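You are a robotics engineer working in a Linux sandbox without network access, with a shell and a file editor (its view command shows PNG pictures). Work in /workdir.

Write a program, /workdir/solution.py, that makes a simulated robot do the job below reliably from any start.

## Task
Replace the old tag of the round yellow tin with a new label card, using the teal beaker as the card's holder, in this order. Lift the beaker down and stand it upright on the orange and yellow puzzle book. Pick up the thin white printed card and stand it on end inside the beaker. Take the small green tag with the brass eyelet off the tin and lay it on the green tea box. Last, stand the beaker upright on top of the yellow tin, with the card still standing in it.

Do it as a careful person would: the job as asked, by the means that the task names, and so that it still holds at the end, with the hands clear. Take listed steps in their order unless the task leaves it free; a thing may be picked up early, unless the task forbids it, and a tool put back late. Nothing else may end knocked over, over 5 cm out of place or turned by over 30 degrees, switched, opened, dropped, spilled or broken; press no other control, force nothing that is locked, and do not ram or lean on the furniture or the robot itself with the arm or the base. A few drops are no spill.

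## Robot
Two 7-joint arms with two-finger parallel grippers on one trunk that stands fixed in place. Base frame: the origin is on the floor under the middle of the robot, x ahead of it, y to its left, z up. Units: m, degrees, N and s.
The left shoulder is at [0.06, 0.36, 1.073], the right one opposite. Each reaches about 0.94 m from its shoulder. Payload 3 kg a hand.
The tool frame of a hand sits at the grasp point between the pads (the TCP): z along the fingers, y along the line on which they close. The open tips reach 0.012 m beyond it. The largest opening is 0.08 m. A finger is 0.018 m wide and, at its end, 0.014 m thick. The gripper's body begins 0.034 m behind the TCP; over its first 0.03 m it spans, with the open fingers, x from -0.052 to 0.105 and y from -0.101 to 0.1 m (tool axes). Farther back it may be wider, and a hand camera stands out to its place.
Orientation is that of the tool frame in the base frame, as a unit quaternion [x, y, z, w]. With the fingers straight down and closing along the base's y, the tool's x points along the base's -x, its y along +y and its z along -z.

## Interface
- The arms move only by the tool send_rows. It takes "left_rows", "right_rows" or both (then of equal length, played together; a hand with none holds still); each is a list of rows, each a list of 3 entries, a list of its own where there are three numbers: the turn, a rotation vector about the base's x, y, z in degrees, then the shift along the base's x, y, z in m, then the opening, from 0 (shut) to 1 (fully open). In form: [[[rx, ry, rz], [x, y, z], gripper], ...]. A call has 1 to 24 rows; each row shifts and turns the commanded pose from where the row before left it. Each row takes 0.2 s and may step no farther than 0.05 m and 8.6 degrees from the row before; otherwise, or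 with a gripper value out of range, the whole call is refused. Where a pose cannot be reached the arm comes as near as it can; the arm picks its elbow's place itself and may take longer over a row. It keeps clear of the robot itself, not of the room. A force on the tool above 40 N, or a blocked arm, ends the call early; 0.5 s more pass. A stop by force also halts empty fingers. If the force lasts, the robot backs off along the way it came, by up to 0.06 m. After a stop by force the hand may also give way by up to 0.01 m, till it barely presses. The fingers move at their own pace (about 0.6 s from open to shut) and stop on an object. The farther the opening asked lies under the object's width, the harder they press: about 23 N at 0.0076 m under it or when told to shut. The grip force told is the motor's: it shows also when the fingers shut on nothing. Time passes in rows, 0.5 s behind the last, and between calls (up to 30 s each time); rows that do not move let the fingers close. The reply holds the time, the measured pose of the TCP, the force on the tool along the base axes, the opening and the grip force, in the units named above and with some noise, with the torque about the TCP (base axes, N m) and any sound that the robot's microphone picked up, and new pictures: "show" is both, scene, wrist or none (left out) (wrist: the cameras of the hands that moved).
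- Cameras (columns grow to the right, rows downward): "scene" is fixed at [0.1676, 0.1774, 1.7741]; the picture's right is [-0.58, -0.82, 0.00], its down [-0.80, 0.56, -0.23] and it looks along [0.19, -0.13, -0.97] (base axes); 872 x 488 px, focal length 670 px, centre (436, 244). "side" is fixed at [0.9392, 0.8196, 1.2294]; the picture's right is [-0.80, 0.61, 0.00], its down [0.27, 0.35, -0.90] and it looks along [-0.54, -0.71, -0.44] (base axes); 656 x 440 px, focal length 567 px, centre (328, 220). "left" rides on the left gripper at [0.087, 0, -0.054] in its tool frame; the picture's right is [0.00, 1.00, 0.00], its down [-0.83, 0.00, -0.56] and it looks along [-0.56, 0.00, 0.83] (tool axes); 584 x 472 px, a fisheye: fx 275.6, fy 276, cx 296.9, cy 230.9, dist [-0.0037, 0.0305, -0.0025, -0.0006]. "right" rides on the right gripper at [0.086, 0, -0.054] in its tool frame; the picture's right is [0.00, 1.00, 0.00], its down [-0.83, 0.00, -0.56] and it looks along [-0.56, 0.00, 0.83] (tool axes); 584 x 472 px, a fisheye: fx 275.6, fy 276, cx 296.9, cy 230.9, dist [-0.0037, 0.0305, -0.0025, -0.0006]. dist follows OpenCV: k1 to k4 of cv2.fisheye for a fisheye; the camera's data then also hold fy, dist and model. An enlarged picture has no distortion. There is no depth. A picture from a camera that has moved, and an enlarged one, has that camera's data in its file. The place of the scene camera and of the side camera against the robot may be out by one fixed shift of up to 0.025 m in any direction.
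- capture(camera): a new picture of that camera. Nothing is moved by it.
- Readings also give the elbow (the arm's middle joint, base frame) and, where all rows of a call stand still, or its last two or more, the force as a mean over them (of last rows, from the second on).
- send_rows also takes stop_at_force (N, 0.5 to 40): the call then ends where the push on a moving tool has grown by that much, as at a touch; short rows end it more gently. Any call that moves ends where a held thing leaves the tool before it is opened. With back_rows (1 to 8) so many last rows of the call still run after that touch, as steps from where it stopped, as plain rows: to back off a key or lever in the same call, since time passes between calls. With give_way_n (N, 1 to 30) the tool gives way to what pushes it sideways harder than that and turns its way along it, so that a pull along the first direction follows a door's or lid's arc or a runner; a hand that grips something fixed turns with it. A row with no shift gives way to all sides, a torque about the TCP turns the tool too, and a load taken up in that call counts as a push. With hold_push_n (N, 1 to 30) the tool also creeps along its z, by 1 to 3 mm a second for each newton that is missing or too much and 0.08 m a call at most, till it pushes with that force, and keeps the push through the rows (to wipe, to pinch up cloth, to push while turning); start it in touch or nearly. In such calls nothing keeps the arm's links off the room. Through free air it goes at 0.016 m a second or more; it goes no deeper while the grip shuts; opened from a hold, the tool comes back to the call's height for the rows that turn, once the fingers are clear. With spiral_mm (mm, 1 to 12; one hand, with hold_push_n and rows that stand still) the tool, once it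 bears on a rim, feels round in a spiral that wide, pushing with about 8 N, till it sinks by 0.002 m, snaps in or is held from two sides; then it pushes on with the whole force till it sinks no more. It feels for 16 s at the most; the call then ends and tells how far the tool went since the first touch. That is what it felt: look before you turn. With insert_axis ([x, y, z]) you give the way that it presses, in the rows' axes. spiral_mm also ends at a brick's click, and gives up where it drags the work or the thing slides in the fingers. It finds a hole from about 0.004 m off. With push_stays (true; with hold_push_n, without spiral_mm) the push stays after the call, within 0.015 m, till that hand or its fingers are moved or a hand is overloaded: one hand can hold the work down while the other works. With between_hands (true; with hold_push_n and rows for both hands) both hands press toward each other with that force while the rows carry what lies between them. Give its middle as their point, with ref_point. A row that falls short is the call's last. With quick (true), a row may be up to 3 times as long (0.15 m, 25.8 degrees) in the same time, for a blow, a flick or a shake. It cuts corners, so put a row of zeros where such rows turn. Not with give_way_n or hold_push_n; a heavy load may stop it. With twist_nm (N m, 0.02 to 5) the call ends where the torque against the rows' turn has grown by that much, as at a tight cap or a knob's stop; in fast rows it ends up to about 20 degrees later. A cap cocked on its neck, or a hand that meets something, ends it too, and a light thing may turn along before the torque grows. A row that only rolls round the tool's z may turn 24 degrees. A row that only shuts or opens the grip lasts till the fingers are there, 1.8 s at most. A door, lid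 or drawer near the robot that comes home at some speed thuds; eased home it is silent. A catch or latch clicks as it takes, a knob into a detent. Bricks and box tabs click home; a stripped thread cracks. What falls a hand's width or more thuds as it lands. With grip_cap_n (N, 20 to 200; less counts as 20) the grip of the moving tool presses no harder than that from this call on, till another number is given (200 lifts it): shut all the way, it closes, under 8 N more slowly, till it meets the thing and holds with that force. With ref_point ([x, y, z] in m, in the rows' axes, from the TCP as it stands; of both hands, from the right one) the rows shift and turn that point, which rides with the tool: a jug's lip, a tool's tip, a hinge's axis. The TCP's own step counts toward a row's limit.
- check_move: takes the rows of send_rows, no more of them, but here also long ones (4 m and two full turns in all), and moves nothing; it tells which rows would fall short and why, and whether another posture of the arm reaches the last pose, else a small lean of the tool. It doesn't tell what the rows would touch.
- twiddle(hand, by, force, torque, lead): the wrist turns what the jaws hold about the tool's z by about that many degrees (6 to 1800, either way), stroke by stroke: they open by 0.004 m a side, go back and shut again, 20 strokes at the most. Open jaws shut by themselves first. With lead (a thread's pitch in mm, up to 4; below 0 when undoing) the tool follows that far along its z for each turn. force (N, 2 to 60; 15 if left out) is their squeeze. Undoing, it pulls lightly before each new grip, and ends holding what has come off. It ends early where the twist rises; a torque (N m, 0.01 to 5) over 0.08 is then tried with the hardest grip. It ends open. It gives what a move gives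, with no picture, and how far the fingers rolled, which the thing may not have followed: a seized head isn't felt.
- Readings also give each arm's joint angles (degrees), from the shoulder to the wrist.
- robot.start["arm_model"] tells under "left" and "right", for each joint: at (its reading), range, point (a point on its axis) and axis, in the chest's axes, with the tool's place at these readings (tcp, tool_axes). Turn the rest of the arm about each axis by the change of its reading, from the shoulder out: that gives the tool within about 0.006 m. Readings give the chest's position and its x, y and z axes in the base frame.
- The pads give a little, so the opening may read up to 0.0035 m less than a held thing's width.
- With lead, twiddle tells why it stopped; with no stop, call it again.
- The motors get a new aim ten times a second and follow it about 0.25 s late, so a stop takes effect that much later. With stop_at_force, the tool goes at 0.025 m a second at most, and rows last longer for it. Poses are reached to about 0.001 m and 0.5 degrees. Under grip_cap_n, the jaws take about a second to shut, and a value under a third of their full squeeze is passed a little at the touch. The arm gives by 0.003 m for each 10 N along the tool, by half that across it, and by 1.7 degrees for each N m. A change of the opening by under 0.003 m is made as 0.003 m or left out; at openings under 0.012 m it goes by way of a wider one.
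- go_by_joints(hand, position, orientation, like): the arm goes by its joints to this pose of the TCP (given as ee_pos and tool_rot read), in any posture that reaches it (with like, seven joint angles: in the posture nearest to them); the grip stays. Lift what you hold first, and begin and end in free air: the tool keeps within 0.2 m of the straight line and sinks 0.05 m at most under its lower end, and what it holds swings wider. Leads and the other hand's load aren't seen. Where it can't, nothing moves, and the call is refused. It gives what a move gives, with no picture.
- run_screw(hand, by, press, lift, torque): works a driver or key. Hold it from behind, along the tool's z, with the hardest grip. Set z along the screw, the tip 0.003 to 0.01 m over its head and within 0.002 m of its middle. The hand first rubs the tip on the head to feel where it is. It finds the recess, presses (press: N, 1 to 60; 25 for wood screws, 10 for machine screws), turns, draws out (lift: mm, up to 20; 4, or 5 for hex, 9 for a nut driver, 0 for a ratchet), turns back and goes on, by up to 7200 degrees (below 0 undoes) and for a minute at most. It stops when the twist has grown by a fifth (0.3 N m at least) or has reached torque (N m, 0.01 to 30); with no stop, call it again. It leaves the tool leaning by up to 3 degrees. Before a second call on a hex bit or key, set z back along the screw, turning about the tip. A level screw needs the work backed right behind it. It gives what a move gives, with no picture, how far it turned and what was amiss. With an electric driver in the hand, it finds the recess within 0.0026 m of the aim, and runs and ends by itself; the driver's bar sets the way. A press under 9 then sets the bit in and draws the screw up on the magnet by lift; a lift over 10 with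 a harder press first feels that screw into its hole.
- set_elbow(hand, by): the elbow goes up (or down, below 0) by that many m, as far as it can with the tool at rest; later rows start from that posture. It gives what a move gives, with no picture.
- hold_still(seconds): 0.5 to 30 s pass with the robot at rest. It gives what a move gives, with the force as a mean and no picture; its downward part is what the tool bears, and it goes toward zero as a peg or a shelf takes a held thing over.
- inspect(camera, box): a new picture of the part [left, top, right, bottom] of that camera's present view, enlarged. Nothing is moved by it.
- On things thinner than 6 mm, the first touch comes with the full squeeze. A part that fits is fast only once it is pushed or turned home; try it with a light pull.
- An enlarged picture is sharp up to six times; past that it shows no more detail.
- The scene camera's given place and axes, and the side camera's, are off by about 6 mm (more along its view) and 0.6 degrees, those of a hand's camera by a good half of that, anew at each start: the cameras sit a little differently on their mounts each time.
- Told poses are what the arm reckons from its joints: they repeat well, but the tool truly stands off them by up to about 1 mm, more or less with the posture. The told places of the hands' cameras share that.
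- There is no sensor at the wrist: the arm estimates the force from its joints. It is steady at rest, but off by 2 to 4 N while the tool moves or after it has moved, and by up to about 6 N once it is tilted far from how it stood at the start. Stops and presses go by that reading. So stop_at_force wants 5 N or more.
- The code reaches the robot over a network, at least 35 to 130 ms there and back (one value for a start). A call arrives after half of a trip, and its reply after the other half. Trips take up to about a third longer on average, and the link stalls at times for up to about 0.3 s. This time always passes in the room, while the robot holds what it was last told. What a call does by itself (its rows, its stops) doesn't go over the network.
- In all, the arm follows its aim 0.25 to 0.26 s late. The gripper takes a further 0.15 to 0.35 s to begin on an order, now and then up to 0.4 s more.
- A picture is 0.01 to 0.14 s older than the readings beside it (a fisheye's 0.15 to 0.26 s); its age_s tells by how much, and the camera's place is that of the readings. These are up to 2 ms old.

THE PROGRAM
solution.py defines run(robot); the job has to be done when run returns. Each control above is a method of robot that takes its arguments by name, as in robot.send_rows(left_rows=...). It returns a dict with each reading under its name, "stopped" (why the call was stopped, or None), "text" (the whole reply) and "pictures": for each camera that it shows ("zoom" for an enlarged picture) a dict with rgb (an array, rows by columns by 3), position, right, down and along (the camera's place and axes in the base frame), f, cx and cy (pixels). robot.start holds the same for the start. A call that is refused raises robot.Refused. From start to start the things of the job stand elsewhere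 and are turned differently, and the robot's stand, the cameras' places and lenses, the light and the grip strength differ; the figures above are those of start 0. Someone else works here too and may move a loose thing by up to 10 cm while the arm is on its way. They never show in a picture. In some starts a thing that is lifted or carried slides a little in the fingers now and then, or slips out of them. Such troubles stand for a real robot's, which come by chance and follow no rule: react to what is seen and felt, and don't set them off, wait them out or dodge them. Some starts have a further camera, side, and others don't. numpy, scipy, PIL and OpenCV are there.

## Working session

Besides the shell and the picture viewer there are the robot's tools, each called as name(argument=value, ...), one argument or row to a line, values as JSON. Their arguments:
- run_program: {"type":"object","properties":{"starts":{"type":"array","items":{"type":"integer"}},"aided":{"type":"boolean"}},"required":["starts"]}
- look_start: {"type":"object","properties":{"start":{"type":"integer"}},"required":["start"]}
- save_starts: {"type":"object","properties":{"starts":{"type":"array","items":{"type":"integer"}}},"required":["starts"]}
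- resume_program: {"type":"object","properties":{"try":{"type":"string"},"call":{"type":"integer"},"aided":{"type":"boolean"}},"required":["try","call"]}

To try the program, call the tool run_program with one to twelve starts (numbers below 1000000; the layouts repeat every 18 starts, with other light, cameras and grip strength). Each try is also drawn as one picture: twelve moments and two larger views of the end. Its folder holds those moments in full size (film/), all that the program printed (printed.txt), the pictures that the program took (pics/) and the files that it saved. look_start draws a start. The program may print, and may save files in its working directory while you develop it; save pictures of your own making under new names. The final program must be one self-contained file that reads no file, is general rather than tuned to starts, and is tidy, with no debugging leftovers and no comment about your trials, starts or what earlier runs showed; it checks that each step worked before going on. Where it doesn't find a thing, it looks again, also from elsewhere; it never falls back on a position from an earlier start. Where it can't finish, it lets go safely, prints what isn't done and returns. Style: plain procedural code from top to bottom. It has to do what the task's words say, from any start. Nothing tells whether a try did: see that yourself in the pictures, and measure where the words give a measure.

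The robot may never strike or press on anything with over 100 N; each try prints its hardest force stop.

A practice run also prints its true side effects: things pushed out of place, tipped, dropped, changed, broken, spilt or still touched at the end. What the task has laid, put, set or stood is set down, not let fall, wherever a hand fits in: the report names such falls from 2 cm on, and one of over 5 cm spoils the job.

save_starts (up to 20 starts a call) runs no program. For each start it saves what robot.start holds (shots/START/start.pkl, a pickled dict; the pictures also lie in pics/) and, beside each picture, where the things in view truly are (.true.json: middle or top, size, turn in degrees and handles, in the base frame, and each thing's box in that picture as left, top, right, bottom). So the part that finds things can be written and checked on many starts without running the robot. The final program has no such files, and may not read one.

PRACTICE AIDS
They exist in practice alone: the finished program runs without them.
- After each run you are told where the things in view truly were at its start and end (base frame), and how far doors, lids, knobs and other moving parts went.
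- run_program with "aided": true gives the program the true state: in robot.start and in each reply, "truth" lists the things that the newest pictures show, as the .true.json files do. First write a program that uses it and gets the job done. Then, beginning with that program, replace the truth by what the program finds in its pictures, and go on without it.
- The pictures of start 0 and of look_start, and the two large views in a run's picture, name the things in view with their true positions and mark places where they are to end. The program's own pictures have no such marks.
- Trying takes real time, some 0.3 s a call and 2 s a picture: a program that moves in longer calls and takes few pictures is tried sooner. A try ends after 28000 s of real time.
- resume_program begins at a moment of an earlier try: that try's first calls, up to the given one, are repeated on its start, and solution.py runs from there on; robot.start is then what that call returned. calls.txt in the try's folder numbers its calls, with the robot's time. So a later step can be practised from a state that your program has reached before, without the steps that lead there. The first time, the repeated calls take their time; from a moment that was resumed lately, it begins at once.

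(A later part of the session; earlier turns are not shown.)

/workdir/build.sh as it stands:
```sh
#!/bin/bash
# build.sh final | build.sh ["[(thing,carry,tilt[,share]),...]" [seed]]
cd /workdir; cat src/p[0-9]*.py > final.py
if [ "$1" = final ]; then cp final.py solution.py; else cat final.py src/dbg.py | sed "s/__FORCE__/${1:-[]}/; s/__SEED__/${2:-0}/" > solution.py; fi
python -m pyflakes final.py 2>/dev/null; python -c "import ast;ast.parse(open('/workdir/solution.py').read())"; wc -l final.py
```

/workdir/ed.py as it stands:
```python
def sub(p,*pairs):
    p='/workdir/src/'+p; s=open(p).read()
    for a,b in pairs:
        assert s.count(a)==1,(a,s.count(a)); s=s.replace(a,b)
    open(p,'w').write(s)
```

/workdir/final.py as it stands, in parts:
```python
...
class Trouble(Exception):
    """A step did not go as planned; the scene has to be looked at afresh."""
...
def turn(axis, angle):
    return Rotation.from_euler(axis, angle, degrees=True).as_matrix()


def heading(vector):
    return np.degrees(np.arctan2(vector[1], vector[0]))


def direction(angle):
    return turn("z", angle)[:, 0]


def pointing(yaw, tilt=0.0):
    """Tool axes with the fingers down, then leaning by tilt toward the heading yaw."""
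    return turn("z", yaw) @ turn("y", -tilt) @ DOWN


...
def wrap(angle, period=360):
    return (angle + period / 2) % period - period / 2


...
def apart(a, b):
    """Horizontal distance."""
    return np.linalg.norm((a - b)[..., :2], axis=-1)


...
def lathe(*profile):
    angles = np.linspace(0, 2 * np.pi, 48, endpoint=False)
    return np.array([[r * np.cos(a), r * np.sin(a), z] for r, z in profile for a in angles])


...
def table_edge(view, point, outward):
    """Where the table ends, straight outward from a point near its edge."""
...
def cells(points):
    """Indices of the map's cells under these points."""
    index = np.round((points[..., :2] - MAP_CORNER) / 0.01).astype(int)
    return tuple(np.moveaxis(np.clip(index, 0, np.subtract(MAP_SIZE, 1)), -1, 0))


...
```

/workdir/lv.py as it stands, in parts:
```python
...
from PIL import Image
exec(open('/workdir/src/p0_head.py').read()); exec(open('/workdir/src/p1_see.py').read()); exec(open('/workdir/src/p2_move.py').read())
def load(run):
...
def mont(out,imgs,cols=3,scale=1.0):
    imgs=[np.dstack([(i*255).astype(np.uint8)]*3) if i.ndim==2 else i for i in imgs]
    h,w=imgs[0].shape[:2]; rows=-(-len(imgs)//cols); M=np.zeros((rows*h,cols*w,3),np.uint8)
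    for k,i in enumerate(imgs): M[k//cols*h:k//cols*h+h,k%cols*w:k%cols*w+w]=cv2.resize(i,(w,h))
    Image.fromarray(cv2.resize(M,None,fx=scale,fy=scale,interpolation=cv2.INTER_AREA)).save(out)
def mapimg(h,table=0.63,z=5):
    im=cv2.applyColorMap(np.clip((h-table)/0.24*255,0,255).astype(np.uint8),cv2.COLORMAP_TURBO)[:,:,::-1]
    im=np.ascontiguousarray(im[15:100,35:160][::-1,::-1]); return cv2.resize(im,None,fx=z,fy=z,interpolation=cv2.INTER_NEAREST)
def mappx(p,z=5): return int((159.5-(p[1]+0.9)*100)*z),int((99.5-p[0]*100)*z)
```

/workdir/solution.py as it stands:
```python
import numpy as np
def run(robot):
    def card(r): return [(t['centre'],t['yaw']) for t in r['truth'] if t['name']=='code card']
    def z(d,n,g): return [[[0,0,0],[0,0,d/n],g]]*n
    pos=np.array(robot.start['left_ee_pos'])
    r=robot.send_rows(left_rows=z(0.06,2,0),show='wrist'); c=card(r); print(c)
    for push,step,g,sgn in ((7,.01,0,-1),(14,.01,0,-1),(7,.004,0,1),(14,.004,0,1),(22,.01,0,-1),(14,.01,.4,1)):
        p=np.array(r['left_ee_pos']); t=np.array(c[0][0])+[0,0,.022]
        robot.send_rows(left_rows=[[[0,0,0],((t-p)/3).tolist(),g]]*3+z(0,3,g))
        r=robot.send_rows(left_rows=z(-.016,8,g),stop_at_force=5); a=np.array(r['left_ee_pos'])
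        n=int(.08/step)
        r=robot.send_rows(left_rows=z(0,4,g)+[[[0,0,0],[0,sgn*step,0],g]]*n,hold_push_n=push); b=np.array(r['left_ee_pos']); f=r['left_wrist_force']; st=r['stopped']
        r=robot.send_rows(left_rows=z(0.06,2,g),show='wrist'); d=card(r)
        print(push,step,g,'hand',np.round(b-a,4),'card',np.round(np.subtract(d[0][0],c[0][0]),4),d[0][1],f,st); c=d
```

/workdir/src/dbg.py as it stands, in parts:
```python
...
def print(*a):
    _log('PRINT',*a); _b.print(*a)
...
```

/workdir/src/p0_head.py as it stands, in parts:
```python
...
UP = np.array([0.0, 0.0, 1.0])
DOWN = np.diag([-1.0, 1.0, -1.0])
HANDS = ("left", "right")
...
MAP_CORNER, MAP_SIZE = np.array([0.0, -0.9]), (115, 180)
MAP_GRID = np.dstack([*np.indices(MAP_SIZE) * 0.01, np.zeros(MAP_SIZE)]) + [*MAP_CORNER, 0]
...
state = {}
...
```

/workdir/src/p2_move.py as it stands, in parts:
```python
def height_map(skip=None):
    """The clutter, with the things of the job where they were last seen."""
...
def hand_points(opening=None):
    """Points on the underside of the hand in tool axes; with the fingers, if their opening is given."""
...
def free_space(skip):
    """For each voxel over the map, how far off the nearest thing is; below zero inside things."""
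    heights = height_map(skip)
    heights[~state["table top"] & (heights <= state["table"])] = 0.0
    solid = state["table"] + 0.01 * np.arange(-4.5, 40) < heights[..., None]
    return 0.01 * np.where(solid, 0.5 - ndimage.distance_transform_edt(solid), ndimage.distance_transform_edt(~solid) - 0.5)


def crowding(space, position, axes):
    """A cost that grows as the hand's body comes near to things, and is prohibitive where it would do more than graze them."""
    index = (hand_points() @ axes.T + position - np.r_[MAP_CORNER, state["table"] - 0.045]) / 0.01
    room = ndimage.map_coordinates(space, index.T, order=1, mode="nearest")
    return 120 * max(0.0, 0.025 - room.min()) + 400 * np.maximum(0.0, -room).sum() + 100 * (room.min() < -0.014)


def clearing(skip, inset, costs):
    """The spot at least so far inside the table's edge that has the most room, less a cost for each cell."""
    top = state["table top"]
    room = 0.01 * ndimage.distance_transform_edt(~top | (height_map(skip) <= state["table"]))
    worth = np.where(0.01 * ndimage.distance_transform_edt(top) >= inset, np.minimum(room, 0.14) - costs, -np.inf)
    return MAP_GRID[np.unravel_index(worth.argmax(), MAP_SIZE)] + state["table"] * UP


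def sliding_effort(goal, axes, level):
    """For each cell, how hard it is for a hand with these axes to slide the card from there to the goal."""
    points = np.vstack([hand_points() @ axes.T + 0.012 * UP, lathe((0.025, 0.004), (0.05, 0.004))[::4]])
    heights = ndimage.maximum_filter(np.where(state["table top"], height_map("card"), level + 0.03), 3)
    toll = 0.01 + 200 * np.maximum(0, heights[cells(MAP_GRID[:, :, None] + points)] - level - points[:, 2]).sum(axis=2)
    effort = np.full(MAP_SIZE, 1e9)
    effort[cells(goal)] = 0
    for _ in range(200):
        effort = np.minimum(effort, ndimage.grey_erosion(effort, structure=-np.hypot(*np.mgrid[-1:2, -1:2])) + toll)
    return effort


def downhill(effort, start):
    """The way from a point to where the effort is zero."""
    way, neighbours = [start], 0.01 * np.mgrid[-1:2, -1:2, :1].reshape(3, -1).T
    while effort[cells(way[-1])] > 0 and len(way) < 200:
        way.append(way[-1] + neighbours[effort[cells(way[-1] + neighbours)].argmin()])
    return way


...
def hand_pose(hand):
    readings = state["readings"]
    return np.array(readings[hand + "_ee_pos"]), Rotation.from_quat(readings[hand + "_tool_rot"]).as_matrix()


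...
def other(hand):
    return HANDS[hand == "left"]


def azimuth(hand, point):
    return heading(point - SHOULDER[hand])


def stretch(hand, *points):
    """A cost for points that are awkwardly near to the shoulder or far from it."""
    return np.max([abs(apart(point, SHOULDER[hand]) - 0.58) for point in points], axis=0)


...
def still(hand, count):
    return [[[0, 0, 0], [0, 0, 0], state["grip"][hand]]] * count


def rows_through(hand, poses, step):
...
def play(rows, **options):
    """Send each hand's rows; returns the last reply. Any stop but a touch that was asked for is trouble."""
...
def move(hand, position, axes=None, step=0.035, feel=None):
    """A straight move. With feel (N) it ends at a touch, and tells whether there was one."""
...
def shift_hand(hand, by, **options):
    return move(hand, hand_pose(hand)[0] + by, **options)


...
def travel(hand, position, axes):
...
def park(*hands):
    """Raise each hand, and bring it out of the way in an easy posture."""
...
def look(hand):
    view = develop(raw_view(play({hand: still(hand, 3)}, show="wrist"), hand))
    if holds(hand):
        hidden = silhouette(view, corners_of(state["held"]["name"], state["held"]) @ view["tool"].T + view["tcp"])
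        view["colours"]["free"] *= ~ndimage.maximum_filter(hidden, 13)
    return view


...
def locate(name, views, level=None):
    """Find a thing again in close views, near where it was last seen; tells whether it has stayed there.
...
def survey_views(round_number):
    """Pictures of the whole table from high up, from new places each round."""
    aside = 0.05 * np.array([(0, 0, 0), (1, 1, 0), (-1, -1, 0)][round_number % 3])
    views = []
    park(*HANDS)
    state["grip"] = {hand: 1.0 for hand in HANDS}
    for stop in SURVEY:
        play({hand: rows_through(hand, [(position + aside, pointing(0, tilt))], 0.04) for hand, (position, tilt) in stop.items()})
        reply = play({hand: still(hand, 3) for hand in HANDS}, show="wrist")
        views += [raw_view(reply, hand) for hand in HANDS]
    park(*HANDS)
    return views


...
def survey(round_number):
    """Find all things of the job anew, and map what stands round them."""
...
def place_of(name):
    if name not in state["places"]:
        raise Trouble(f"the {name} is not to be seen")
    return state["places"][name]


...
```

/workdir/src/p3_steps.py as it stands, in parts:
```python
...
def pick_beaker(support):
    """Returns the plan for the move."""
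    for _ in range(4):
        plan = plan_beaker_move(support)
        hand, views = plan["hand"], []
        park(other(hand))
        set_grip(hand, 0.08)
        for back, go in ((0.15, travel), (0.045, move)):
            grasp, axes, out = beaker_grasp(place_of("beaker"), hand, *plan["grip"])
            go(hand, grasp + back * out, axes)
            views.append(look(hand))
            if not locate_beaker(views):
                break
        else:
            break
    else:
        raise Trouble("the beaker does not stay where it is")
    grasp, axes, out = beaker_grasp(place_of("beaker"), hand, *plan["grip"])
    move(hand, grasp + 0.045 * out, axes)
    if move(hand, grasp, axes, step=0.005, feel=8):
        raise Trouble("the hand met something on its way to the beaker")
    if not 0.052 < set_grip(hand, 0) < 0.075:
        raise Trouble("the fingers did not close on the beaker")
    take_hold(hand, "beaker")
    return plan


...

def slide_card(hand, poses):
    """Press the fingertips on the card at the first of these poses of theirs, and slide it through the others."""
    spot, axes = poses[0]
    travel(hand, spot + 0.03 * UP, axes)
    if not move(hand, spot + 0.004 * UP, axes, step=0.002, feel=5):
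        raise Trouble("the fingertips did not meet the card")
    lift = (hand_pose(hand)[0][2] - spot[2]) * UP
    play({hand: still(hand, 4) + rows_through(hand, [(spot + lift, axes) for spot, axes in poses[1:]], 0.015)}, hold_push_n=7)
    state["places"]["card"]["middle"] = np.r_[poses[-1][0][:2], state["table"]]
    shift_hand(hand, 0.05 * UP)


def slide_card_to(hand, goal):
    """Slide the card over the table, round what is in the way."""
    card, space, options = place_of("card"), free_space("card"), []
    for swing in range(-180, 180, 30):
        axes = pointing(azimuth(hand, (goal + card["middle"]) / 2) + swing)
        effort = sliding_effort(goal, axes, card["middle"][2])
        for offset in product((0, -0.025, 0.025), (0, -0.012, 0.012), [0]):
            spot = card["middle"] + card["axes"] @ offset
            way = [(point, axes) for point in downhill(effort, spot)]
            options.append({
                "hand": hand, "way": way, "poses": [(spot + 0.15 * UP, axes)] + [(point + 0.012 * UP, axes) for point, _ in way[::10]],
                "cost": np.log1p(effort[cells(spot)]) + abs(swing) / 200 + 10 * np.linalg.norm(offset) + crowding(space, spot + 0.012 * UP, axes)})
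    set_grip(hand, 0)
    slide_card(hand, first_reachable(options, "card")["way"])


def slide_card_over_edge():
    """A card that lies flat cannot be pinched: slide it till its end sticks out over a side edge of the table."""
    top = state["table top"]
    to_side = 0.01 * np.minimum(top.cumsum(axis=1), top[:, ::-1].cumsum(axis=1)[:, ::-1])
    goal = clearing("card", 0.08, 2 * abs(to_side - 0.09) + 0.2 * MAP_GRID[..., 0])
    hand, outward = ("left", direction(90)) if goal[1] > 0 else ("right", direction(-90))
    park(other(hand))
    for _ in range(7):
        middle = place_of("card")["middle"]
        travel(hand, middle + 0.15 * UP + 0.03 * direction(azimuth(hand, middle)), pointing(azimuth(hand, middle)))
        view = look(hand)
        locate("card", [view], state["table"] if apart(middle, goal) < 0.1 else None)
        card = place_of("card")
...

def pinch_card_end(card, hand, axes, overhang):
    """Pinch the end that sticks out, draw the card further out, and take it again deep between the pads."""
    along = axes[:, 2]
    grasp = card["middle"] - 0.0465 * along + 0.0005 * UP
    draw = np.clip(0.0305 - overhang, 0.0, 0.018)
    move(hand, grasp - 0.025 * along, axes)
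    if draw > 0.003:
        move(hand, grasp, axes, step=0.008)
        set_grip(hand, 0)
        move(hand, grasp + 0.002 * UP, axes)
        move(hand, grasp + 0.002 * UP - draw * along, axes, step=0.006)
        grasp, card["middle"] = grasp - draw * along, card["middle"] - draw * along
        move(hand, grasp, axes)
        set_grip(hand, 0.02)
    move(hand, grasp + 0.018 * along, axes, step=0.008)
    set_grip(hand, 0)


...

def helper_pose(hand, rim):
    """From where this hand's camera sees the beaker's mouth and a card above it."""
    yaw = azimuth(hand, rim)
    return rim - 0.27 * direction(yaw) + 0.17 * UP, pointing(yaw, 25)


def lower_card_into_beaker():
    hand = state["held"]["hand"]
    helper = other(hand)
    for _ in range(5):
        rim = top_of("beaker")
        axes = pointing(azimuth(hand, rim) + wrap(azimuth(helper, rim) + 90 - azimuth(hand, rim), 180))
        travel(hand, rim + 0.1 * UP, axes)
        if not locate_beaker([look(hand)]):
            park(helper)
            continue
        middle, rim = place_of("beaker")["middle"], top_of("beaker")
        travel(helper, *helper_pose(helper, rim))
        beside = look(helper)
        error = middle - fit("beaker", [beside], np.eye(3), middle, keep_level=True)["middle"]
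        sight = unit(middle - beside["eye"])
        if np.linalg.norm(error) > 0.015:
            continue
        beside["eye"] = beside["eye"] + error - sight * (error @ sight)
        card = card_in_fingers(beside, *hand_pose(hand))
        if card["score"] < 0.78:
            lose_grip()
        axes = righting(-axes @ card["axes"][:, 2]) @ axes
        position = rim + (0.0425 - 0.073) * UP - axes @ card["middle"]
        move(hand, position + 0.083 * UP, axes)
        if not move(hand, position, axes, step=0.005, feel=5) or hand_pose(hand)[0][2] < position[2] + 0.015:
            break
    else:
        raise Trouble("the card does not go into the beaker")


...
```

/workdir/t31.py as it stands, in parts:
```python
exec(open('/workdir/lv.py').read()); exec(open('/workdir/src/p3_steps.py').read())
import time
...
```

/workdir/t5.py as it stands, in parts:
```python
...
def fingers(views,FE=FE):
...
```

```bash
cd /workdir && python - <<'EOF'
from ed import sub
sub('p2_move.py',
('''    aside = 0.05 * np.array([(0, 0, 0), (1, 1, 0), (-1, -1, 0)][round_number % 3])
''','''    aside = np.array([(0, 0, 0), (0, 0.04, -0.04), (-0.04, -0.05, 0)][round_number % 3])
'''),
('''    room = 0.01 * ndimage.distance_transform_edt(~top | (height_map(skip) <= state["table"]))
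''','''    room = 0.01 * ndimage.distance_transform_edt(~top | (height_map(skip) < state["table"] + 0.025))
'''),
('''def sliding_effort(goal, axes, level):
    """For each cell, how hard it is for a hand with these axes to slide the card from there to the goal."""
    points = np.vstack([hand_points() @ axes.T + 0.012 * UP, lathe((0.025, 0.004), (0.05, 0.004))[::4]])
    heights = ndimage.maximum_filter(np.where(state["table top"], height_map("card"), level + 0.03), 3)
    toll = 0.01 + 200 * np.maximum(0, heights[cells(MAP_GRID[:, :, None] + points)] - level - points[:, 2]).sum(axis=2)
    effort = np.full(MAP_SIZE, 1e9)
''','''def sliding_effort(goal, level):
    """For each cell, how hard it is to slide the card from there to the goal."""
    def overlap(heights, points):
        return np.maximum(0, heights[cells(MAP_GRID[:, :, None] + points)] - level - points[:, 2]).sum(axis=2)

    heights = ndimage.maximum_filter(height_map("card"), 3)
    of_hand = np.min([overlap(heights, hand_points() @ pointing(yaw).T + 0.006 * UP) for yaw in range(0, 360, 30)], axis=0)
    of_card = overlap(np.where(state["table top"], heights, level + 0.03), lathe((0.025, 0.004), (0.05, 0.004))[::4])
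    toll, effort = 0.01 + 200 * (of_hand + of_card), np.full(MAP_SIZE, 1e9)
'''),
('''def downhill(effort, start):
    """The way from a point to where the effort is zero."""
    way, neighbours = [start], 0.01 * np.mgrid[-1:2, -1:2, :1].reshape(3, -1).T
    while effort[cells(way[-1])] > 0 and len(way) < 200:
        way.append(way[-1] + neighbours[effort[cells(way[-1] + neighbours)].argmin()])
    return way
''','''def downhill(effort, start, count):
    """So many steps from a point toward where the effort is zero."""
    way, neighbours = [start], 0.01 * np.mgrid[-1:2, -1:2, :1].reshape(3, -1).T
    for _ in range(count):
        way.append(way[-1] + neighbours[effort[cells(way[-1] + neighbours)].argmin()])
    return np.array(way)
'''))
s=open('src/p3_steps.py').read()
a=s.index('def slide_card(hand, poses):'); b=s.index('def pinch_card_end(')
s=s[:a]+'''def slide_card(hand, poses):
    """Press the fingertips on the card at the first of these poses of theirs, and slide it through the others."""
    spot, axes = poses[0]
    travel(hand, spot + 0.035 * UP, axes)
    if not move(hand, spot + 0.002 * UP, axes, step=0.002, feel=5):
        raise Trouble("the fingertips did not meet the card")
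    lift = (hand_pose(hand)[0][2] - spot[2]) * UP
    play({hand: still(hand, 4) + rows_through(hand, [(spot + lift, axes) for spot, axes in poses[1:]], 0.004)}, hold_push_n=12)
    state["places"]["card"]["middle"] += poses[-1][0] - spot
    shift_hand(hand, 0.05 * UP)


def slide_card_toward(goal):
    """Slide the card a stretch further over the table, round what is in the way; returns the hand that did it."""
    card, space, options = place_of("card"), free_space("card"), []
    way = downhill(sliding_effort(goal, card["middle"][2]), card["middle"], 8)
    for hand, swing, offset in product(HANDS, range(-180, 180, 15), product((0, -0.025, 0.025), (0, -0.012, 0.012), [0])):
        axes, spots = pointing(azimuth(hand, way[0]) + swing), way[::2] + card["axes"] @ offset
        options.append({
            "hand": hand, "way": [(spot, axes) for spot in spots],
            "poses": [(spots[0] + 0.15 * UP, axes)] + [(spot + 0.004 * UP, axes) for spot in spots],
            "cost": 4 * stretch(hand, *spots) + abs(swing) / 200 + 20 * np.linalg.norm(offset)
            + max(crowding(space, spot + 0.012 * UP, axes) for spot in spots)})
    plan = first_reachable(options, "card")
    park(other(plan["hand"]))
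    set_grip(plan["hand"], 0)
    slide_card(plan["hand"], plan["way"])
    return plan["hand"]


def slide_card_over_edge():
    """A card that lies flat cannot be pinched: slide it till its end sticks out over a side edge of the table."""
    top = state["table top"]
    to_side = 0.01 * np.minimum(top.cumsum(axis=1), top[:, ::-1].cumsum(axis=1)[:, ::-1])
    goal = clearing("card", 0.08, 2 * abs(to_side - 0.09) + 0.2 * MAP_GRID[..., 0])
    outward = direction(90 * np.sign(goal[1]))
    hand = min(HANDS, key=lambda hand: stretch(hand, place_of("card")["middle"]))
    for _ in range(18):
        middle = place_of("card")["middle"]
        travel(hand, middle + 0.15 * UP + 0.03 * direction(azimuth(hand, middle)), pointing(azimuth(hand, middle)))
        view = look(hand)
        locate("card", [view], state["table"] if middle[2] < state["table"] + 0.006 else None)
        card = place_of("card")
        if apart(card["middle"], goal) > 0.1:
            hand = slide_card_toward(goal)
            continue
        state["perch"] = table_edge(view, card["middle"], outward) - 0.03 * outward
        askew = wrap(heading(card["axes"][:, 0]) - 90, 180)
        if abs(askew) < 8 and (card["middle"] - state["perch"]) @ outward > 0.002:
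            return park(*HANDS)
        set_grip(hand, 0.04)
        slide_card(hand, [(card["middle"], pointing(askew)), (card["middle"], DOWN), (state["perch"] + 0.01 * outward, DOWN)])
    raise Trouble("the card does not slide to the table's edge")


'''+s[b:]
open('src/p3_steps.py','w').write(s)
sub('p3_steps.py',
('''def helper_pose(hand, rim):
    """From where this hand's camera sees the beaker's mouth and a card above it."""
    yaw = azimuth(hand, rim)
    return rim - 0.27 * direction(yaw) + 0.17 * UP, pointing(yaw, 25)


def lower_card_into_beaker():
    hand = state["held"]["hand"]
    helper = other(hand)
''','''def lower_card_into_beaker():
    """The other hand's camera looks on from the side, to tell how the card sits in the fingers."""
    hand = state["held"]["hand"]
    helper = other(hand)
    facing = -65 if helper == "left" else 65
'''),
('''wrap(azimuth(helper, rim) + 90 - azimuth(hand, rim), 180))''','''wrap(facing + 90 - azimuth(hand, rim), 180))'''),
('''        travel(helper, *helper_pose(helper, rim))
''','''        travel(helper, rim - 0.27 * direction(facing) + 0.17 * UP, pointing(facing, 25))
'''))
EOF
cat > t33.py <<'EOF'
exec(open('/workdir/lv.py').read()); exec(open('/workdir/src/p3_steps.py').read())
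import time
def resurvey(V,idx):
    global survey_views
    survey_views=lambda r:[dict(V[i]) for i in idx]
    survey(0)
def init(): state.update(readings={},held=None,done=set(),clutter=None,stand=None,grip={'left':1,'right':1})
ims=[]
for run in ('017_start2','017_start8'):
    V=load(run); init(); S=[i for i,v in enumerate(V) if 'survey' in v]
    resurvey(V,range(6)); resurvey(V,range(S[1]-6,S[1])); im=mapimg(height_map('card'))
    def first_reachable(o,w):
        x=min(o,key=lambda x:x['cost']); print(' ',x['hand'],round(x['cost'],1),round(heading(-x['way'][0][1][:,0])),end=';'); return x
    top = state["table top"]
    to_side = 0.01 * np.minimum(top.cumsum(axis=1), top[:, ::-1].cumsum(axis=1)[:, ::-1])
    goal = clearing("card", 0.08, 2 * abs(to_side - 0.09) + 0.2 * MAP_GRID[..., 0]); print(goal)
    set_grip=park=lambda *a:0
    def slide_card(h,way):
        for p,a in way: cv2.circle(im,mappx(p),2,(255,255,255),-1)
        state['places']['card']['middle']+=way[-1][0]-way[0][0]
    b=state['places']['book']['middle']
    for p in (b+[.1,0.32,-.004],b+[-.01,.15,-.004],b+[.157,.1,-.004]):
        state['places']['card']={'middle':np.array(p),'axes':turn('z',30)}; t=time.time()
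        for k in range(14):
            if apart(state['places']['card']['middle'],goal)<0.1: break
            slide_card_toward(goal)
        print(time.time()-t)
    ims.append(im)
mont('v/a.png',ims,2,1)
EOF
python t33.py
```

```text
[0.32       0.46       0.63137139]
  right 3.1 41;  right 3.2 4;  right 2.4 11;  right 0.7 35;  right 1.1 24;14.076297521591187
  left 4.6 -31;  right 4.3 151;  right 4.5 123;  right 4.9 2;  right 2.7 8;  right 0.9 32;  right 1.0 23;19.716723442077637
  right 10.3 -74;  right 3.2 -158;  right 3.1 90;  right 2.7 82;  right 2.8 43;  right 7.5 6;  right 1.9 12;  right 0.8 37;  right 1.1 39;25.100629568099976
[0.37       0.41       0.62975157]
  right 4.3 49;  right 3.2 -2;  right 2.5 4;  right 0.6 45;  right 0.9 34;14.2968909740448
  right 3.7 51;  left 2.4 135;  left 3.7 161;  left 3.4 5;  right 2.5 2;  right 0.6 27;  right 0.8 33;19.891162872314453
  right 10.5 -50;  right 3.9 -149;  right 3.3 84;  right 3.4 91;  right 3.3 35;  right 3.2 -1;  right 1.7 -99;  right 0.7 31;  right 1.0 34;25.715495824813843
```

View /workdir/v/a.png

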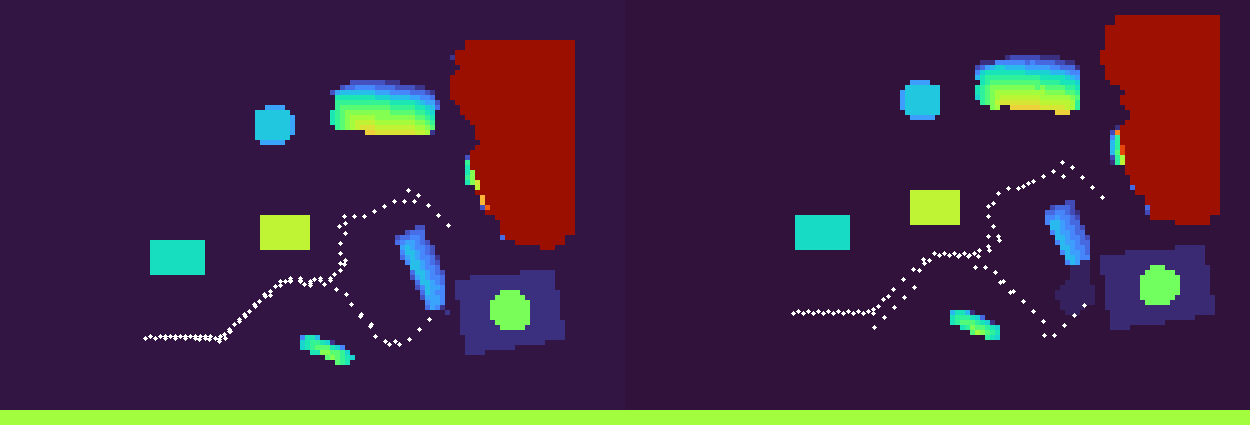

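```bash
cd /workdir && python - <<'EOF'
from ed import sub
s=open('src/p3_steps.py').read()
a=s.index('def slide_card_over_edge():'); b=s.index('def pinch_card_end(')
s=s[:a]+'''def look_down_on_card(hand):
    middle = place_of("card")["middle"]
    yaw = azimuth(hand, middle)
    park(other(hand))
    travel(hand, middle + 0.15 * UP + 0.03 * direction(yaw), pointing(yaw))
    return look(hand)


def slide_card_over_edge():
    """A card that lies flat cannot be pinched: slide it till its end sticks out over a side edge of the table."""
    top = state["table top"]
    to_side = 0.01 * np.minimum(top.cumsum(axis=1), top[:, ::-1].cumsum(axis=1)[:, ::-1])
    goal = clearing("card", 0.08, 2 * abs(to_side - 0.09) + 0.2 * MAP_GRID[..., 0])
    hand = min(HANDS, key=lambda hand: stretch(hand, place_of("card")["middle"]))
    for _ in range(16):
        locate("card", [look_down_on_card(hand)])
        if apart(place_of("card")["middle"], goal) < 0.08:
            break
        hand = slide_card_toward(goal)
    else:
        raise Trouble("the card does not slide over the table")
    hand, outward = ("left", direction(90)) if goal[1] > 0 else ("right", direction(-90))
    for _ in range(4):
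        view = look_down_on_card(hand)
        locate("card", [view], state["table"])
        middle, askew = place_of("card")["middle"], wrap(heading(place_of("card")["axes"][:, 0]) - 90, 180)
        state["perch"] = table_edge(view, middle, outward) - 0.03 * outward
        if abs(askew) < 8 and (middle - state["perch"]) @ outward > 0.002:
            return park(hand)
        set_grip(hand, 0.04)
        slide_card(hand, [(middle, pointing(askew)), (middle, DOWN), (state["perch"] + 0.01 * outward, DOWN)])
    raise Trouble("the card does not slide over the table's edge")


'''+s[b:]
open('src/p3_steps.py','w').write(s)
sub('p3_steps.py',
('''        park(other(hand))
        set_grip(hand, 0.02)
        travel(hand, card["middle"] + 0.15 * UP + 0.03 * direction(azimuth(hand, card["middle"])), plan["above"])
        far = look(hand)
''','''        set_grip(hand, 0.02)
        far = look_down_on_card(hand)
'''),
('''    state["places"]["card"]["middle"] += poses[-1][0] - spot
''','''    state["places"]["card"]["middle"] = place_of("card")["middle"] + poses[-1][0] - spot
'''))
EOF
./build.sh "[('card',1,0,0.25),('card',1,0,0.35)]" 1
```

```text
1343 final.py
```

run_program(
  starts=[2,8,5],
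  aided=true,
)

```text
start 2: the program ran to its end; ended at 751 s after 808 calls; force stops 1, the hardest at 40 N; side effects: none; picture: runs/020_start2/film.png
truly, at the start (base frame, m): picnic beaker middle [0.48, 0.345, 0.755], turned -90.0 degrees; puzzle book middle [0.373, -0.324, 0.634], turned -82.0 degrees; code card middle [0.53, 0.125, 0.76], turned -90.0 degrees; tarp tab with an open eyelet middle [0.745, 0.151, 0.687], turned -90.0 degrees; tea box middle [0.48, 0.345, 0.667], turned -90.0 degrees; mint tin middle [0.745, 0.151, 0.655], turned -90.0 degrees; fan rotor middle [0.821, -0.319, 0.996], turned to 0.0 degrees (shut 0.0, open 360.0); cordless fan middle [0.822, -0.314, 0.867], turned -98.0 degrees; speaker key middle [0.762, -0.066, 0.716], slid to -0.0 (shut 0.0, open 0.003); candles box middle [0.53, 0.125, 0.695], turned -90.0 degrees
truly, at the end (base frame, m): picnic beaker middle [0.374, -0.326, 0.688], turned -153.0 degrees; puzzle book middle [0.373, -0.324, 0.634], turned -82.0 degrees; code card middle [0.323, 0.314, 0.63], turned -44.0 degrees; tarp tab with an open eyelet middle [0.745, 0.151, 0.687], turned -90.0 degrees; tea box middle [0.48, 0.345, 0.667], turned -90.0 degrees; mint tin middle [0.745, 0.151, 0.655], turned -90.0 degrees
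truly, parts that move: fan rotor turns from 0 (shut) to 360 (open) degrees: 0 at the start, 0 to 0 on the way, 0 at the end; speaker key slides from 0 (shut) to 3 (open) mm: -0 at the start, -0 to -0 on the way, -0 at the end; fan speed key slides from 0 (shut) to 3 (open) mm: -0 at the start, -0 to -0 on the way, -0 at the end
Trouble: the card slipped out of the fingers
Trouble: stopped in row 2 (left hand): the force on the tool passed its limit at 40 N (the readings are from after the stop); the commanded pose is now the measured one
Trouble: no hand can get at the card
Trouble: no hand can get at the card
Trouble: no hand can get at the card
Trouble: no hand can get at the card
Trouble: no hand can get at the card
Trouble: no hand can get at the card
Trouble: no hand can get at the card
Not done: stand the card in the beaker
Not done: lay the tag on the tea box
Not done: stand the beaker on the tin

start 8: the program ran to its end; ended at 683 s after 291 calls; force stops 3, the hardest at 40 N; side effects: none; picture: runs/020_start8/film.png
truly, at the start (base frame, m): picnic beaker middle [0.53, 0.295, 0.755], turned -90.0 degrees; puzzle book middle [0.423, -0.374, 0.634], turned -82.0 degrees; code card middle [0.58, 0.075, 0.76], turned -90.0 degrees; tarp tab with an open eyelet middle [0.795, 0.101, 0.687], turned -90.0 degrees; tea box middle [0.53, 0.295, 0.667], turned -90.0 degrees; mint tin middle [0.795, 0.101, 0.655], turned -90.0 degrees; fan rotor middle [0.871, -0.369, 0.996], turned to 0.0 degrees (shut 0.0, open 360.0); cordless fan middle [0.872, -0.363, 0.867], turned -98.0 degrees; speaker key middle [0.812, -0.115, 0.716], slid to -0.0 (shut 0.0, open 0.003); snack packet middle [0.506, -0.205, 0.64], turned -65.0 degrees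; candles box middle [0.58, 0.075, 0.695], turned -90.0 degrees; leather handbag middle [0.662, -0.392, 0.717], turned -140.0 degrees; portable speaker middle [0.812, -0.115, 0.672], turned -98.0 degrees
truly, at the end (base frame, m): picnic beaker middle [0.423, -0.374, 0.688], turned -147.0 degrees; puzzle book middle [0.423, -0.374, 0.634], turned -82.0 degrees; code card middle [0.36, 0.36, 0.63], turned 132.0 degrees; tarp tab with an open eyelet middle [0.795, 0.101, 0.687], turned -90.0 degrees; tea box middle [0.53, 0.295, 0.667], turned -90.0 degrees; mint tin middle [0.795, 0.101, 0.655], turned -90.0 degrees
truly, parts that move: fan rotor turns from 0 (shut) to 360 (open) degrees: 0 at the start, 0 to 0 on the way, 0 at the end; speaker key slides from 0 (shut) to 3 (open) mm: -0 at the start, -0 to -0 on the way, -0 at the end; fan speed key slides from 0 (shut) to 3 (open) mm: -0 at the start, -0 to -0 on the way, -0 at the end
Trouble: the card slipped out of the fingers
Trouble: stopped in row 12 (right hand): the force on the tool passed its limit at 40 N (the readings are from after the stop); the commanded pose is now the measured one
Trouble: stopped in row 11 (right hand): the force on the tool passed its limit at 40 N (the readings are from after the stop); the commanded pose is now the measured one
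Trouble: stopped in row 19 (right hand): the force on the tool passed its limit at 40 N (the readings are from after the stop); the commanded pose is now the measured one
Trouble: the right hand cannot reach [0.368 0.394 0.78 ]
Trouble: the right hand cannot reach [0.37  0.389 0.783]
Trouble: the right hand cannot reach [0.37  0.389 0.782]
Trouble: the right hand cannot reach [0.37  0.389 0.782]
Trouble: the right hand cannot reach [0.369 0.389 0.782]
Not done: stand the card in the beaker
Not done: lay the tag on the tea box
Not done: stand the beaker on the tin

start 5: the program ran to its end; ended at 519 s after 190 calls; force stops 1, the hardest at 40 N; side effects: card box tipped; card box was pushed out of place; picture: runs/020_start5/film.png
truly, at the start (base frame, m): picnic beaker middle [0.53, 0.395, 0.755], turned -90.0 degrees; puzzle book middle [0.423, -0.274, 0.634], turned -82.0 degrees; code card middle [0.58, 0.175, 0.76], turned -90.0 degrees; tarp tab with an open eyelet middle [0.795, 0.201, 0.687], turned -90.0 degrees; tea box middle [0.53, 0.395, 0.667], turned -90.0 degrees; mint tin middle [0.795, 0.201, 0.655], turned -90.0 degrees; card box middle [0.344, 0.093, 0.662], turned -115.0 degrees; snack packet middle [0.506, -0.105, 0.64], turned -65.0 degrees
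truly, at the end (base frame, m): picnic beaker middle [0.423, -0.276, 0.688], turned -154.0 degrees; puzzle book middle [0.423, -0.274, 0.634], turned -82.0 degrees; code card middle [0.409, 0.074, 0.63], turned 133.0 degrees; tarp tab with an open eyelet middle [0.795, 0.201, 0.687], turned -90.0 degrees; tea box middle [0.53, 0.395, 0.667], turned -90.0 degrees; mint tin middle [0.795, 0.201, 0.655], turned -90.0 degrees
truly, parts that move: fan rotor turns from 0 (shut) to 360 (open) degrees: 0 at the start, 0 to 0 on the way, 0 at the end; fan speed key slides from 0 (shut) to 3 (open) mm: -0 at the start, -0 to -0 on the way, -0 at the end; speaker key slides from 0 (shut) to 3 (open) mm: -0 at the start, -0 to -0 on the way, -0 at the end
Trouble: the card slipped out of the fingers
Trouble: stopped in row 24 (right hand): the force on the tool passed its limit at 40 N (the readings are from after the stop); the commanded pose is now the measured one
Trouble: the card is not to be seen in the beaker
Trouble: the card is not to be seen in the beaker
Trouble: the card is not to be seen in the beaker
Trouble: the card is not to be seen in the beaker
Trouble: the card is not to be seen in the beaker
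Trouble: the card is not to be seen in the beaker
Trouble: the card is not to be seen in the beaker
Not done: stand the card in the beaker
Not done: lay the tag on the tea box
Not done: stand the beaker on the tin
```

```bash
cd /workdir && for s in 2 8 5; do echo == $s; awk '/FORCED/{f=1} f' runs/020_start$s/log.txt | grep -E "FORCED|PRINT|locate card|plan |STOP|SOUND" | cut -c1-175 | sed 's/first_reachable . card -> //; s/stopped in row/row/; s/the measured.*//' | head -32; done
```

```text
== 2
[ 125.6] FORCED drop {'what': ('card', 1, 0, 0.25), 'share': 0.8603360776492506, 'way': 329.04495191280694} at [ 0.387 -0.006  0.845]
[ 125.6] PRINT Trouble: the card slipped out of the fingers
[ 168.6] locate card .  -> True [ 0.4305 -0.028   0.6306] yaw 131.7 lean 0.0 s 1.00 TRUE err [0.5 0.  0.6] 0.1s
[ 168.6] first_reachable . card  -> plan left cost 3.59     9.7s
[ 177.3] STOP call 76 row 14 (left hand): touch l
[ 194.1] locate card .  -> True [0.432  0.0471 0.6307] yaw 132.7 lean 0.0 s 1.00 TRUE err [-0.   0.1  0.7] 0.1s
[ 194.1] first_reachable . card  -> plan left cost 4.25     10.1s
[ 202.0] STOP call 91 row 13 (left hand): touch l
[ 217.9] locate card .  -> True [0.4339 0.1185 0.6306] yaw 133.7 lean 0.0 s 1.00 TRUE err [-0.1 -0.5  0.6] 0.1s
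[ 217.9] first_reachable . card  -> plan left cost 3.58     8.9s
[ 225.2] STOP call 107 row 14 (left hand): touch l
[ 241.6] locate card .  -> True [0.3694 0.1922 0.6306] yaw 133.7 lean 0.0 s 1.00 TRUE err [0.4 0.2 0.6] 0.1s
[ 241.6] first_reachable . card  -> plan left cost 1.67     14.5s
[ 249.2] STOP call 127 row 14 (left hand): touch l
[ 258.2] STOP call 129 row 2 (left hand): the force on the tool passed its limit at 40 N (the readings are from after the 
[ 259.0] PRINT Trouble: row 2 (left hand): the force on the tool passed its limit at 40 N (the readings are from after the stop); the commanded pose is now the meas
[ 304.2] locate card .  -> True [0.3231 0.2428 0.6301] yaw 134.9 lean 0.0 s 1.00 TRUE err [ 0.1 -1.2  0.1] 0.1s
[ 304.2] first_reachable . card  -> plan right cost 0.76     6.5s
[ 311.0] STOP call 148 row 15 (right hand): touch 
[ 326.9] locate card .  -> True [0.3233 0.3124 0.6301] yaw 135.9 lean 0.0 s 0.99 TRUE err [ 0.3 -1.6  0.1] 0.1s
[ 326.9] PRINT Trouble: no hand can get at the card
[ 396.2] locate card .  -> True [0.3237 0.3123 0.6295] yaw 135.9 lean 0.0 s 1.00 TRUE err [ 0.7 -1.7 -0.5] 0.1s
[ 396.2] PRINT Trouble: no hand can get at the card
[ 462.6] locate card .  -> True [0.3241 0.3124 0.6299] yaw 135.9 lean 0.0 s 1.00 TRUE err [ 1.1 -1.6 -0.1] 0.1s
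[ 462.6] PRINT Trouble: no hand can get at the card
[ 528.9] locate card .  -> True [0.3227 0.311  0.6285] yaw 135.9 lean 0.0 s 0.99 TRUE err [-0.3 -3.  -1.5] 0.1s
[ 528.9] PRINT Trouble: no hand can get at the card
[ 593.4] locate card .  -> True [0.3235 0.3125 0.6297] yaw 135.9 lean 0.0 s 0.99 TRUE err [ 0.5 -1.5 -0.3] 0.1s
[ 593.4] PRINT Trouble: no hand can get at the card
[ 662.1] locate card .  -> True [0.3238 0.3123 0.6298] yaw 135.9 lean 0.0 s 1.00 TRUE err [ 0.8 -1.7 -0.2] 0.1s
[ 662.1] PRINT Trouble: no hand can get at the card
[ 727.1] locate card .  -> True [0.3237 0.3122 0.6298] yaw 135.9 lean 0.0 s 1.00 TRUE err [ 0.7 -1.8 -0.2] 0.1s
== 8
[ 128.9] FORCED drop {'what': ('card', 1, 0, 0.25), 'share': 0.37625295221073063, 'way': 291.00560395996473} at [ 0.436 -0.054  0.843]
[ 128.9] PRINT Trouble: the card slipped out of the fingers
[ 171.7] locate card .  -> True [0.4359 0.0102 0.6301] yaw 126.8 lean 0.0 s 1.00 TRUE err [-0.1  0.2  0.1] 0.1s
[ 171.7] first_reachable . card  -> plan right cost 3.71     7.4s
[ 182.1] STOP call 75 row 14 (right hand): touch 
[ 200.0] locate card .  -> True [ 0.4744 -0.0091  0.6302] yaw 126.8 lean 0.0 s 1.00 TRUE err [-0.6 -0.1  0.2] 0.1s
[ 200.0] first_reachable . card  -> plan right cost 3.77     6.4s
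[ 206.3] STOP call 86 row 14 (right hand): touch 
[ 209.8] STOP call 87 row 12 (right hand): the force on the tool passed its limit at 40 N (the readings are from after th
[ 212.7] PRINT Trouble: row 12 (right hand): the force on the tool passed its limit at 40 N (the readings are from after the stop); the commanded pose is now the me
[ 256.9] locate card .  -> True [0.4836 0.0087 0.6303] yaw 127.0 lean 0.0 s 1.00 TRUE err [-0.4  0.7  0.3] 0.1s
[ 256.9] first_reachable . card  -> plan right cost 2.94     5.9s
[ 265.9] STOP call 107 row 14 (right hand): touch 
[ 269.3] STOP call 108 row 11 (right hand): the force on the tool passed its limit at 40 N (the readings are from after th
[ 271.9] PRINT Trouble: row 11 (right hand): the force on the tool passed its limit at 40 N (the readings are from after the stop); the commanded pose is now the me
[ 319.3] locate card .  -> True [0.485  0.0304 0.6301] yaw 127.8 lean 0.0 s 1.00 TRUE err [-1.   0.4  0.1] 0.1s
[ 319.3] first_reachable . card  -> plan right cost 2.78     6.9s
[ 327.4] STOP call 129 row 14 (right hand): touch 
[ 330.8] STOP call 130 row 19 (right hand): the force on the tool passed its limit at 40 N (the readings are from after th
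[ 335.0] PRINT Trouble: row 19 (right hand): the force on the tool passed its limit at 40 N (the readings are from after the stop); the commanded pose is now the me
[ 384.8] locate card .  -> True [0.4869 0.0673 0.6301] yaw 128.2 lean 0.0 s 1.00 TRUE err [-0.1  0.3  0.1] 0.1s
[ 384.8] first_reachable . card  -> plan right cost 2.93     7.1s
[ 393.1] STOP call 151 row 13 (right hand): touch 
[ 409.8] locate card .  -> True [0.424  0.1452 0.6301] yaw 130.7 lean 0.0 s 1.00 TRUE err [-0.   0.2  0.1] 0.1s
[ 409.8] first_reachable . card  -> plan right cost 0.75     5.9s
[ 416.2] STOP call 162 row 13 (right hand): touch 
[ 431.4] locate card .  -> True [0.3738 0.2163 0.6302] yaw 135.0 lean 0.0 s 1.00 TRUE err [-0.2  0.3  0.2] 0.1s
[ 431.4] first_reachable . card  -> plan right cost 0.72     5.2s
[ 436.9] STOP call 171 row 15 (right hand): touch 
[ 451.5] locate card .  -> True [0.3664 0.2858 0.63  ] yaw 133.2 lean 0.0 s 0.99 TRUE err [ 0.4 -0.2  0. ] 0.1s
[ 451.5] first_reachable . card  -> plan right cost 1.44     22.6s
[ 460.8] STOP call 216 row 14 (right hand): touch 
== 5
[ 121.0] FORCED drop {'what': ('card', 1, 0, 0.25), 'share': 0.5781331238212316, 'way': 290.40028897257713} at [0.436 0.048 0.844]
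[ 121.0] PRINT Trouble: the card slipped out of the fingers
[ 166.5] locate card .  -> True [0.4058 0.0762 0.6302] yaw 133.1 lean 0.0 s 0.93 TRUE err [-0.2  2.2  0.2] 0.1s
[ 166.5] first_reachable . card  -> plan right cost 6.58     6.4s
[ 173.6] STOP call 73 row 4 (right hand): touch l
[ 175.0] STOP call 74 row 24 (right hand): the force on the tool passed its limit at 40 N (the readings are from after th
[ 180.4] PRINT Trouble: row 24 (right hand): the force on the tool passed its limit at 40 N (the readings are from after the stop); the commanded pose is now the me
[ 228.6] PRINT Trouble: the card is not to be seen in the beaker
[ 275.5] PRINT Trouble: the card is not to be seen in the beaker
[ 322.6] PRINT Trouble: the card is not to be seen in the beaker
[ 369.5] PRINT Trouble: the card is not to be seen in the beaker
[ 415.8] PRINT Trouble: the card is not to be seen in the beaker
[ 464.5] PRINT Trouble: the card is not to be seen in the beaker
[ 512.5] PRINT Trouble: the card is not to be seen in the beaker
[ 519.4] PRINT Not done: stand the card in the beaker
[ 519.4] PRINT Not done: lay the tag on the tea box
[ 519.4] PRINT Not done: stand the beaker on the tin
```

```bash
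cd /workdir && awk '/\[ 326.9\] locate/{f=1} f' runs/020_start2/log.txt | grep check | cut -c1-230 | head -80 | awk '{$1="";$2=""; print}' | sed 's/[0-9.]\+/N/g' | sort | uniq -c | sort -rn | head; awk '/\[ 326.9\] locate/{f=1} f' runs/020_start2/log.txt | grep check | cut -c1-230 | head -4;  grep -B4 -A3 "258.2\] STOP" runs/020_start2/log.txt | cut -c1-260; grep -n "hold_push" runs/020_start8/calls.txt | head -5 | cut -c1-300; python - <<'EOF'
import pickle
s=pickle.load(open('/workdir/shots/0/start.pkl','rb'))
for j in s['arm_model']['left']['joints'] if 'joints' in s['arm_model']['left'] else s['arm_model']['left']: print(j)
print({k:v for k,v in s['arm_model']['left'].items() if k!='joints'})
EOF
```

```text
     15   check left hand would fall short: row N, N, N, N, N, N (row N: the arm would meet the other arm; short by N m and N degrees; no clear posture reaches the last pose from
     13   check left hand would fall short: row N, N, N, N, N, N (row N: the arm would meet the other arm; short by N m and N degrees; no clear posture reaches the last pose from h
     11   check right hand would fall short: row N (row N: joint N at its end (N is at the shoulder); short by N m and N degrees; no clear posture reaches the last pose from here)
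      8   check right hand would fall short: row N, N, N (row N: joint N at its end (N is at the shoulder); short by N m and N degrees; no clear posture reaches the last pose from
      7   check right hand would fall short: row N, N (row N: the arm is stretched; short by N m and N degrees; no clear posture reaches the last pose from here)
      7   check right hand would fall short: row N (row N: the arm is stretched; short by N m and N degrees; no clear posture reaches the last pose from here)
      6   check right hand would fall short: row N, N, N, N, N, N (row N: the arm would meet the other arm; short by N m and N degrees; no clear posture reaches the last pose from
      6   check right hand would fall short: row N, N, N, N, N (row N: the arm would meet the robot's body; short by N m and N degrees; no clear posture reaches the last pose from
      4   check right hand would fall short: row N, N (row N: joint N at its end (N is at the shoulder); short by N m and N degrees; no clear posture reaches the last pose from her
      1   check right hand would fall short: row N, N (row N: joint N, N at its end (N is at the shoulder); short by N m and N degrees; no clear posture reaches the last pose from
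[ 326.9] check right hand would fall short: row 5, 6 (row 5: the arm is stretched; short by 0.011 m and 0.0 degrees; no clear posture reaches the last pose from here)
[ 326.9] check right hand would fall short: row 6 (row 6: joint 3 at its end (1 is at the shoulder); short by 0.019 m and 0.0 degrees; no clear posture reaches the last pose from here)
[ 326.9] check right hand would fall short: row 5, 6 (row 5: the arm is stretched; short by 0.011 m and 0.0 degrees; no clear posture reaches the last pose from here)
[ 326.9] check right hand would fall short: row 6 (row 6: joint 3 at its end (1 is at the shoulder); short by 0.019 m and 0.0 degrees; no clear posture reaches the last pose from here)
[ 247.2] set_grip left 0  -> 0.0  1.9s
[ 249.2] travel left [0.3781 0.2005 0.6656] z[ 0.  0. -1.]y[-0.28  0.96  0.  ]  -> None at [0.3783 0.2002 0.6677] q [28, 39, -6, 152, -18, -11, 59] F [-0.9, 2.2, 0.5] o 0.0 4.7s
[ 249.2] STOP call 127 stopped in row 14 (left hand): touch l
[ 252.7] move left [0.3781 0.2005 0.6326] z[ 0.  0. -1.]y[-0.28  0.96  0.  ] {'step': 0.002, 'feel': 5} -> True at [0.3786 0.2002 0.6432] q [29, 44, -6, 149, -17, -14, 59] F [2.1, 0.7, 2.9] o 0.0 7.9s
[ 258.2] STOP call 129 stopped in row 2 (left hand): the force on the tool passed its limit at 40 N (the readings are from after the 
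[ 259.0] PRINT Trouble: stopped in row 2 (left hand): the force on the tool passed its limit at 40 N (the readings are from after the stop); the commanded pose is now the measured one
[ 260.3] set_grip left 0.012  -> 0.012  3.8s
[ 266.8] park left right  -> None at [0.35   0.5005 1.1499] q [-22, -44, -3, 146, -2, 78, -24] F [-0.2, 1.6, 2.1] o 0.012 10.2s
at
range
point
axis
slides
tcp
tool_axes
{'at': [-20.96, -17.7, 1.85, 138.23, 0.65, 59.48, -19.54], 'range': [[-164.0, 164.0], [-99.0, 99.0], [-164.0, 164.0], [6.0, 174.0], [-164.0, 164.0], [-33.0, 179.0], [-209.0, 119.0]], 'point': [[0.06, 0.36, 0.0], [0.06, 0.36, 0.0], [-0.0297, 0.3256, 0.301], [0.0446, 0.3512, 0.3261], [0.3961, 0.4749, 0.202], [0.3961, 0.4749, 0.202], [0.479, 0.5043, 0.095]], 'axis': [[0.0, 0.0, -1.0], [-0.3578, 0.9338, 0.0], [0.2838, 0.1087, -0.9527], [-0.3288, 0.9443, 0.0098], [-0.8117, -0.2879, 0.5082], [-0.3343, 0.9425, 0.0], [0.0003, 0.0001, 1.0]], 'slides': [False, False, False, False, False, False, False], 'tcp': [0.479, 0.5043, -0.005], 'tool_axes': [[-1.0, 0.0002, 0.0003], [0.0002, 1.0, -0.0001], [-0.0003, -0.0001, -1.0]]}
```

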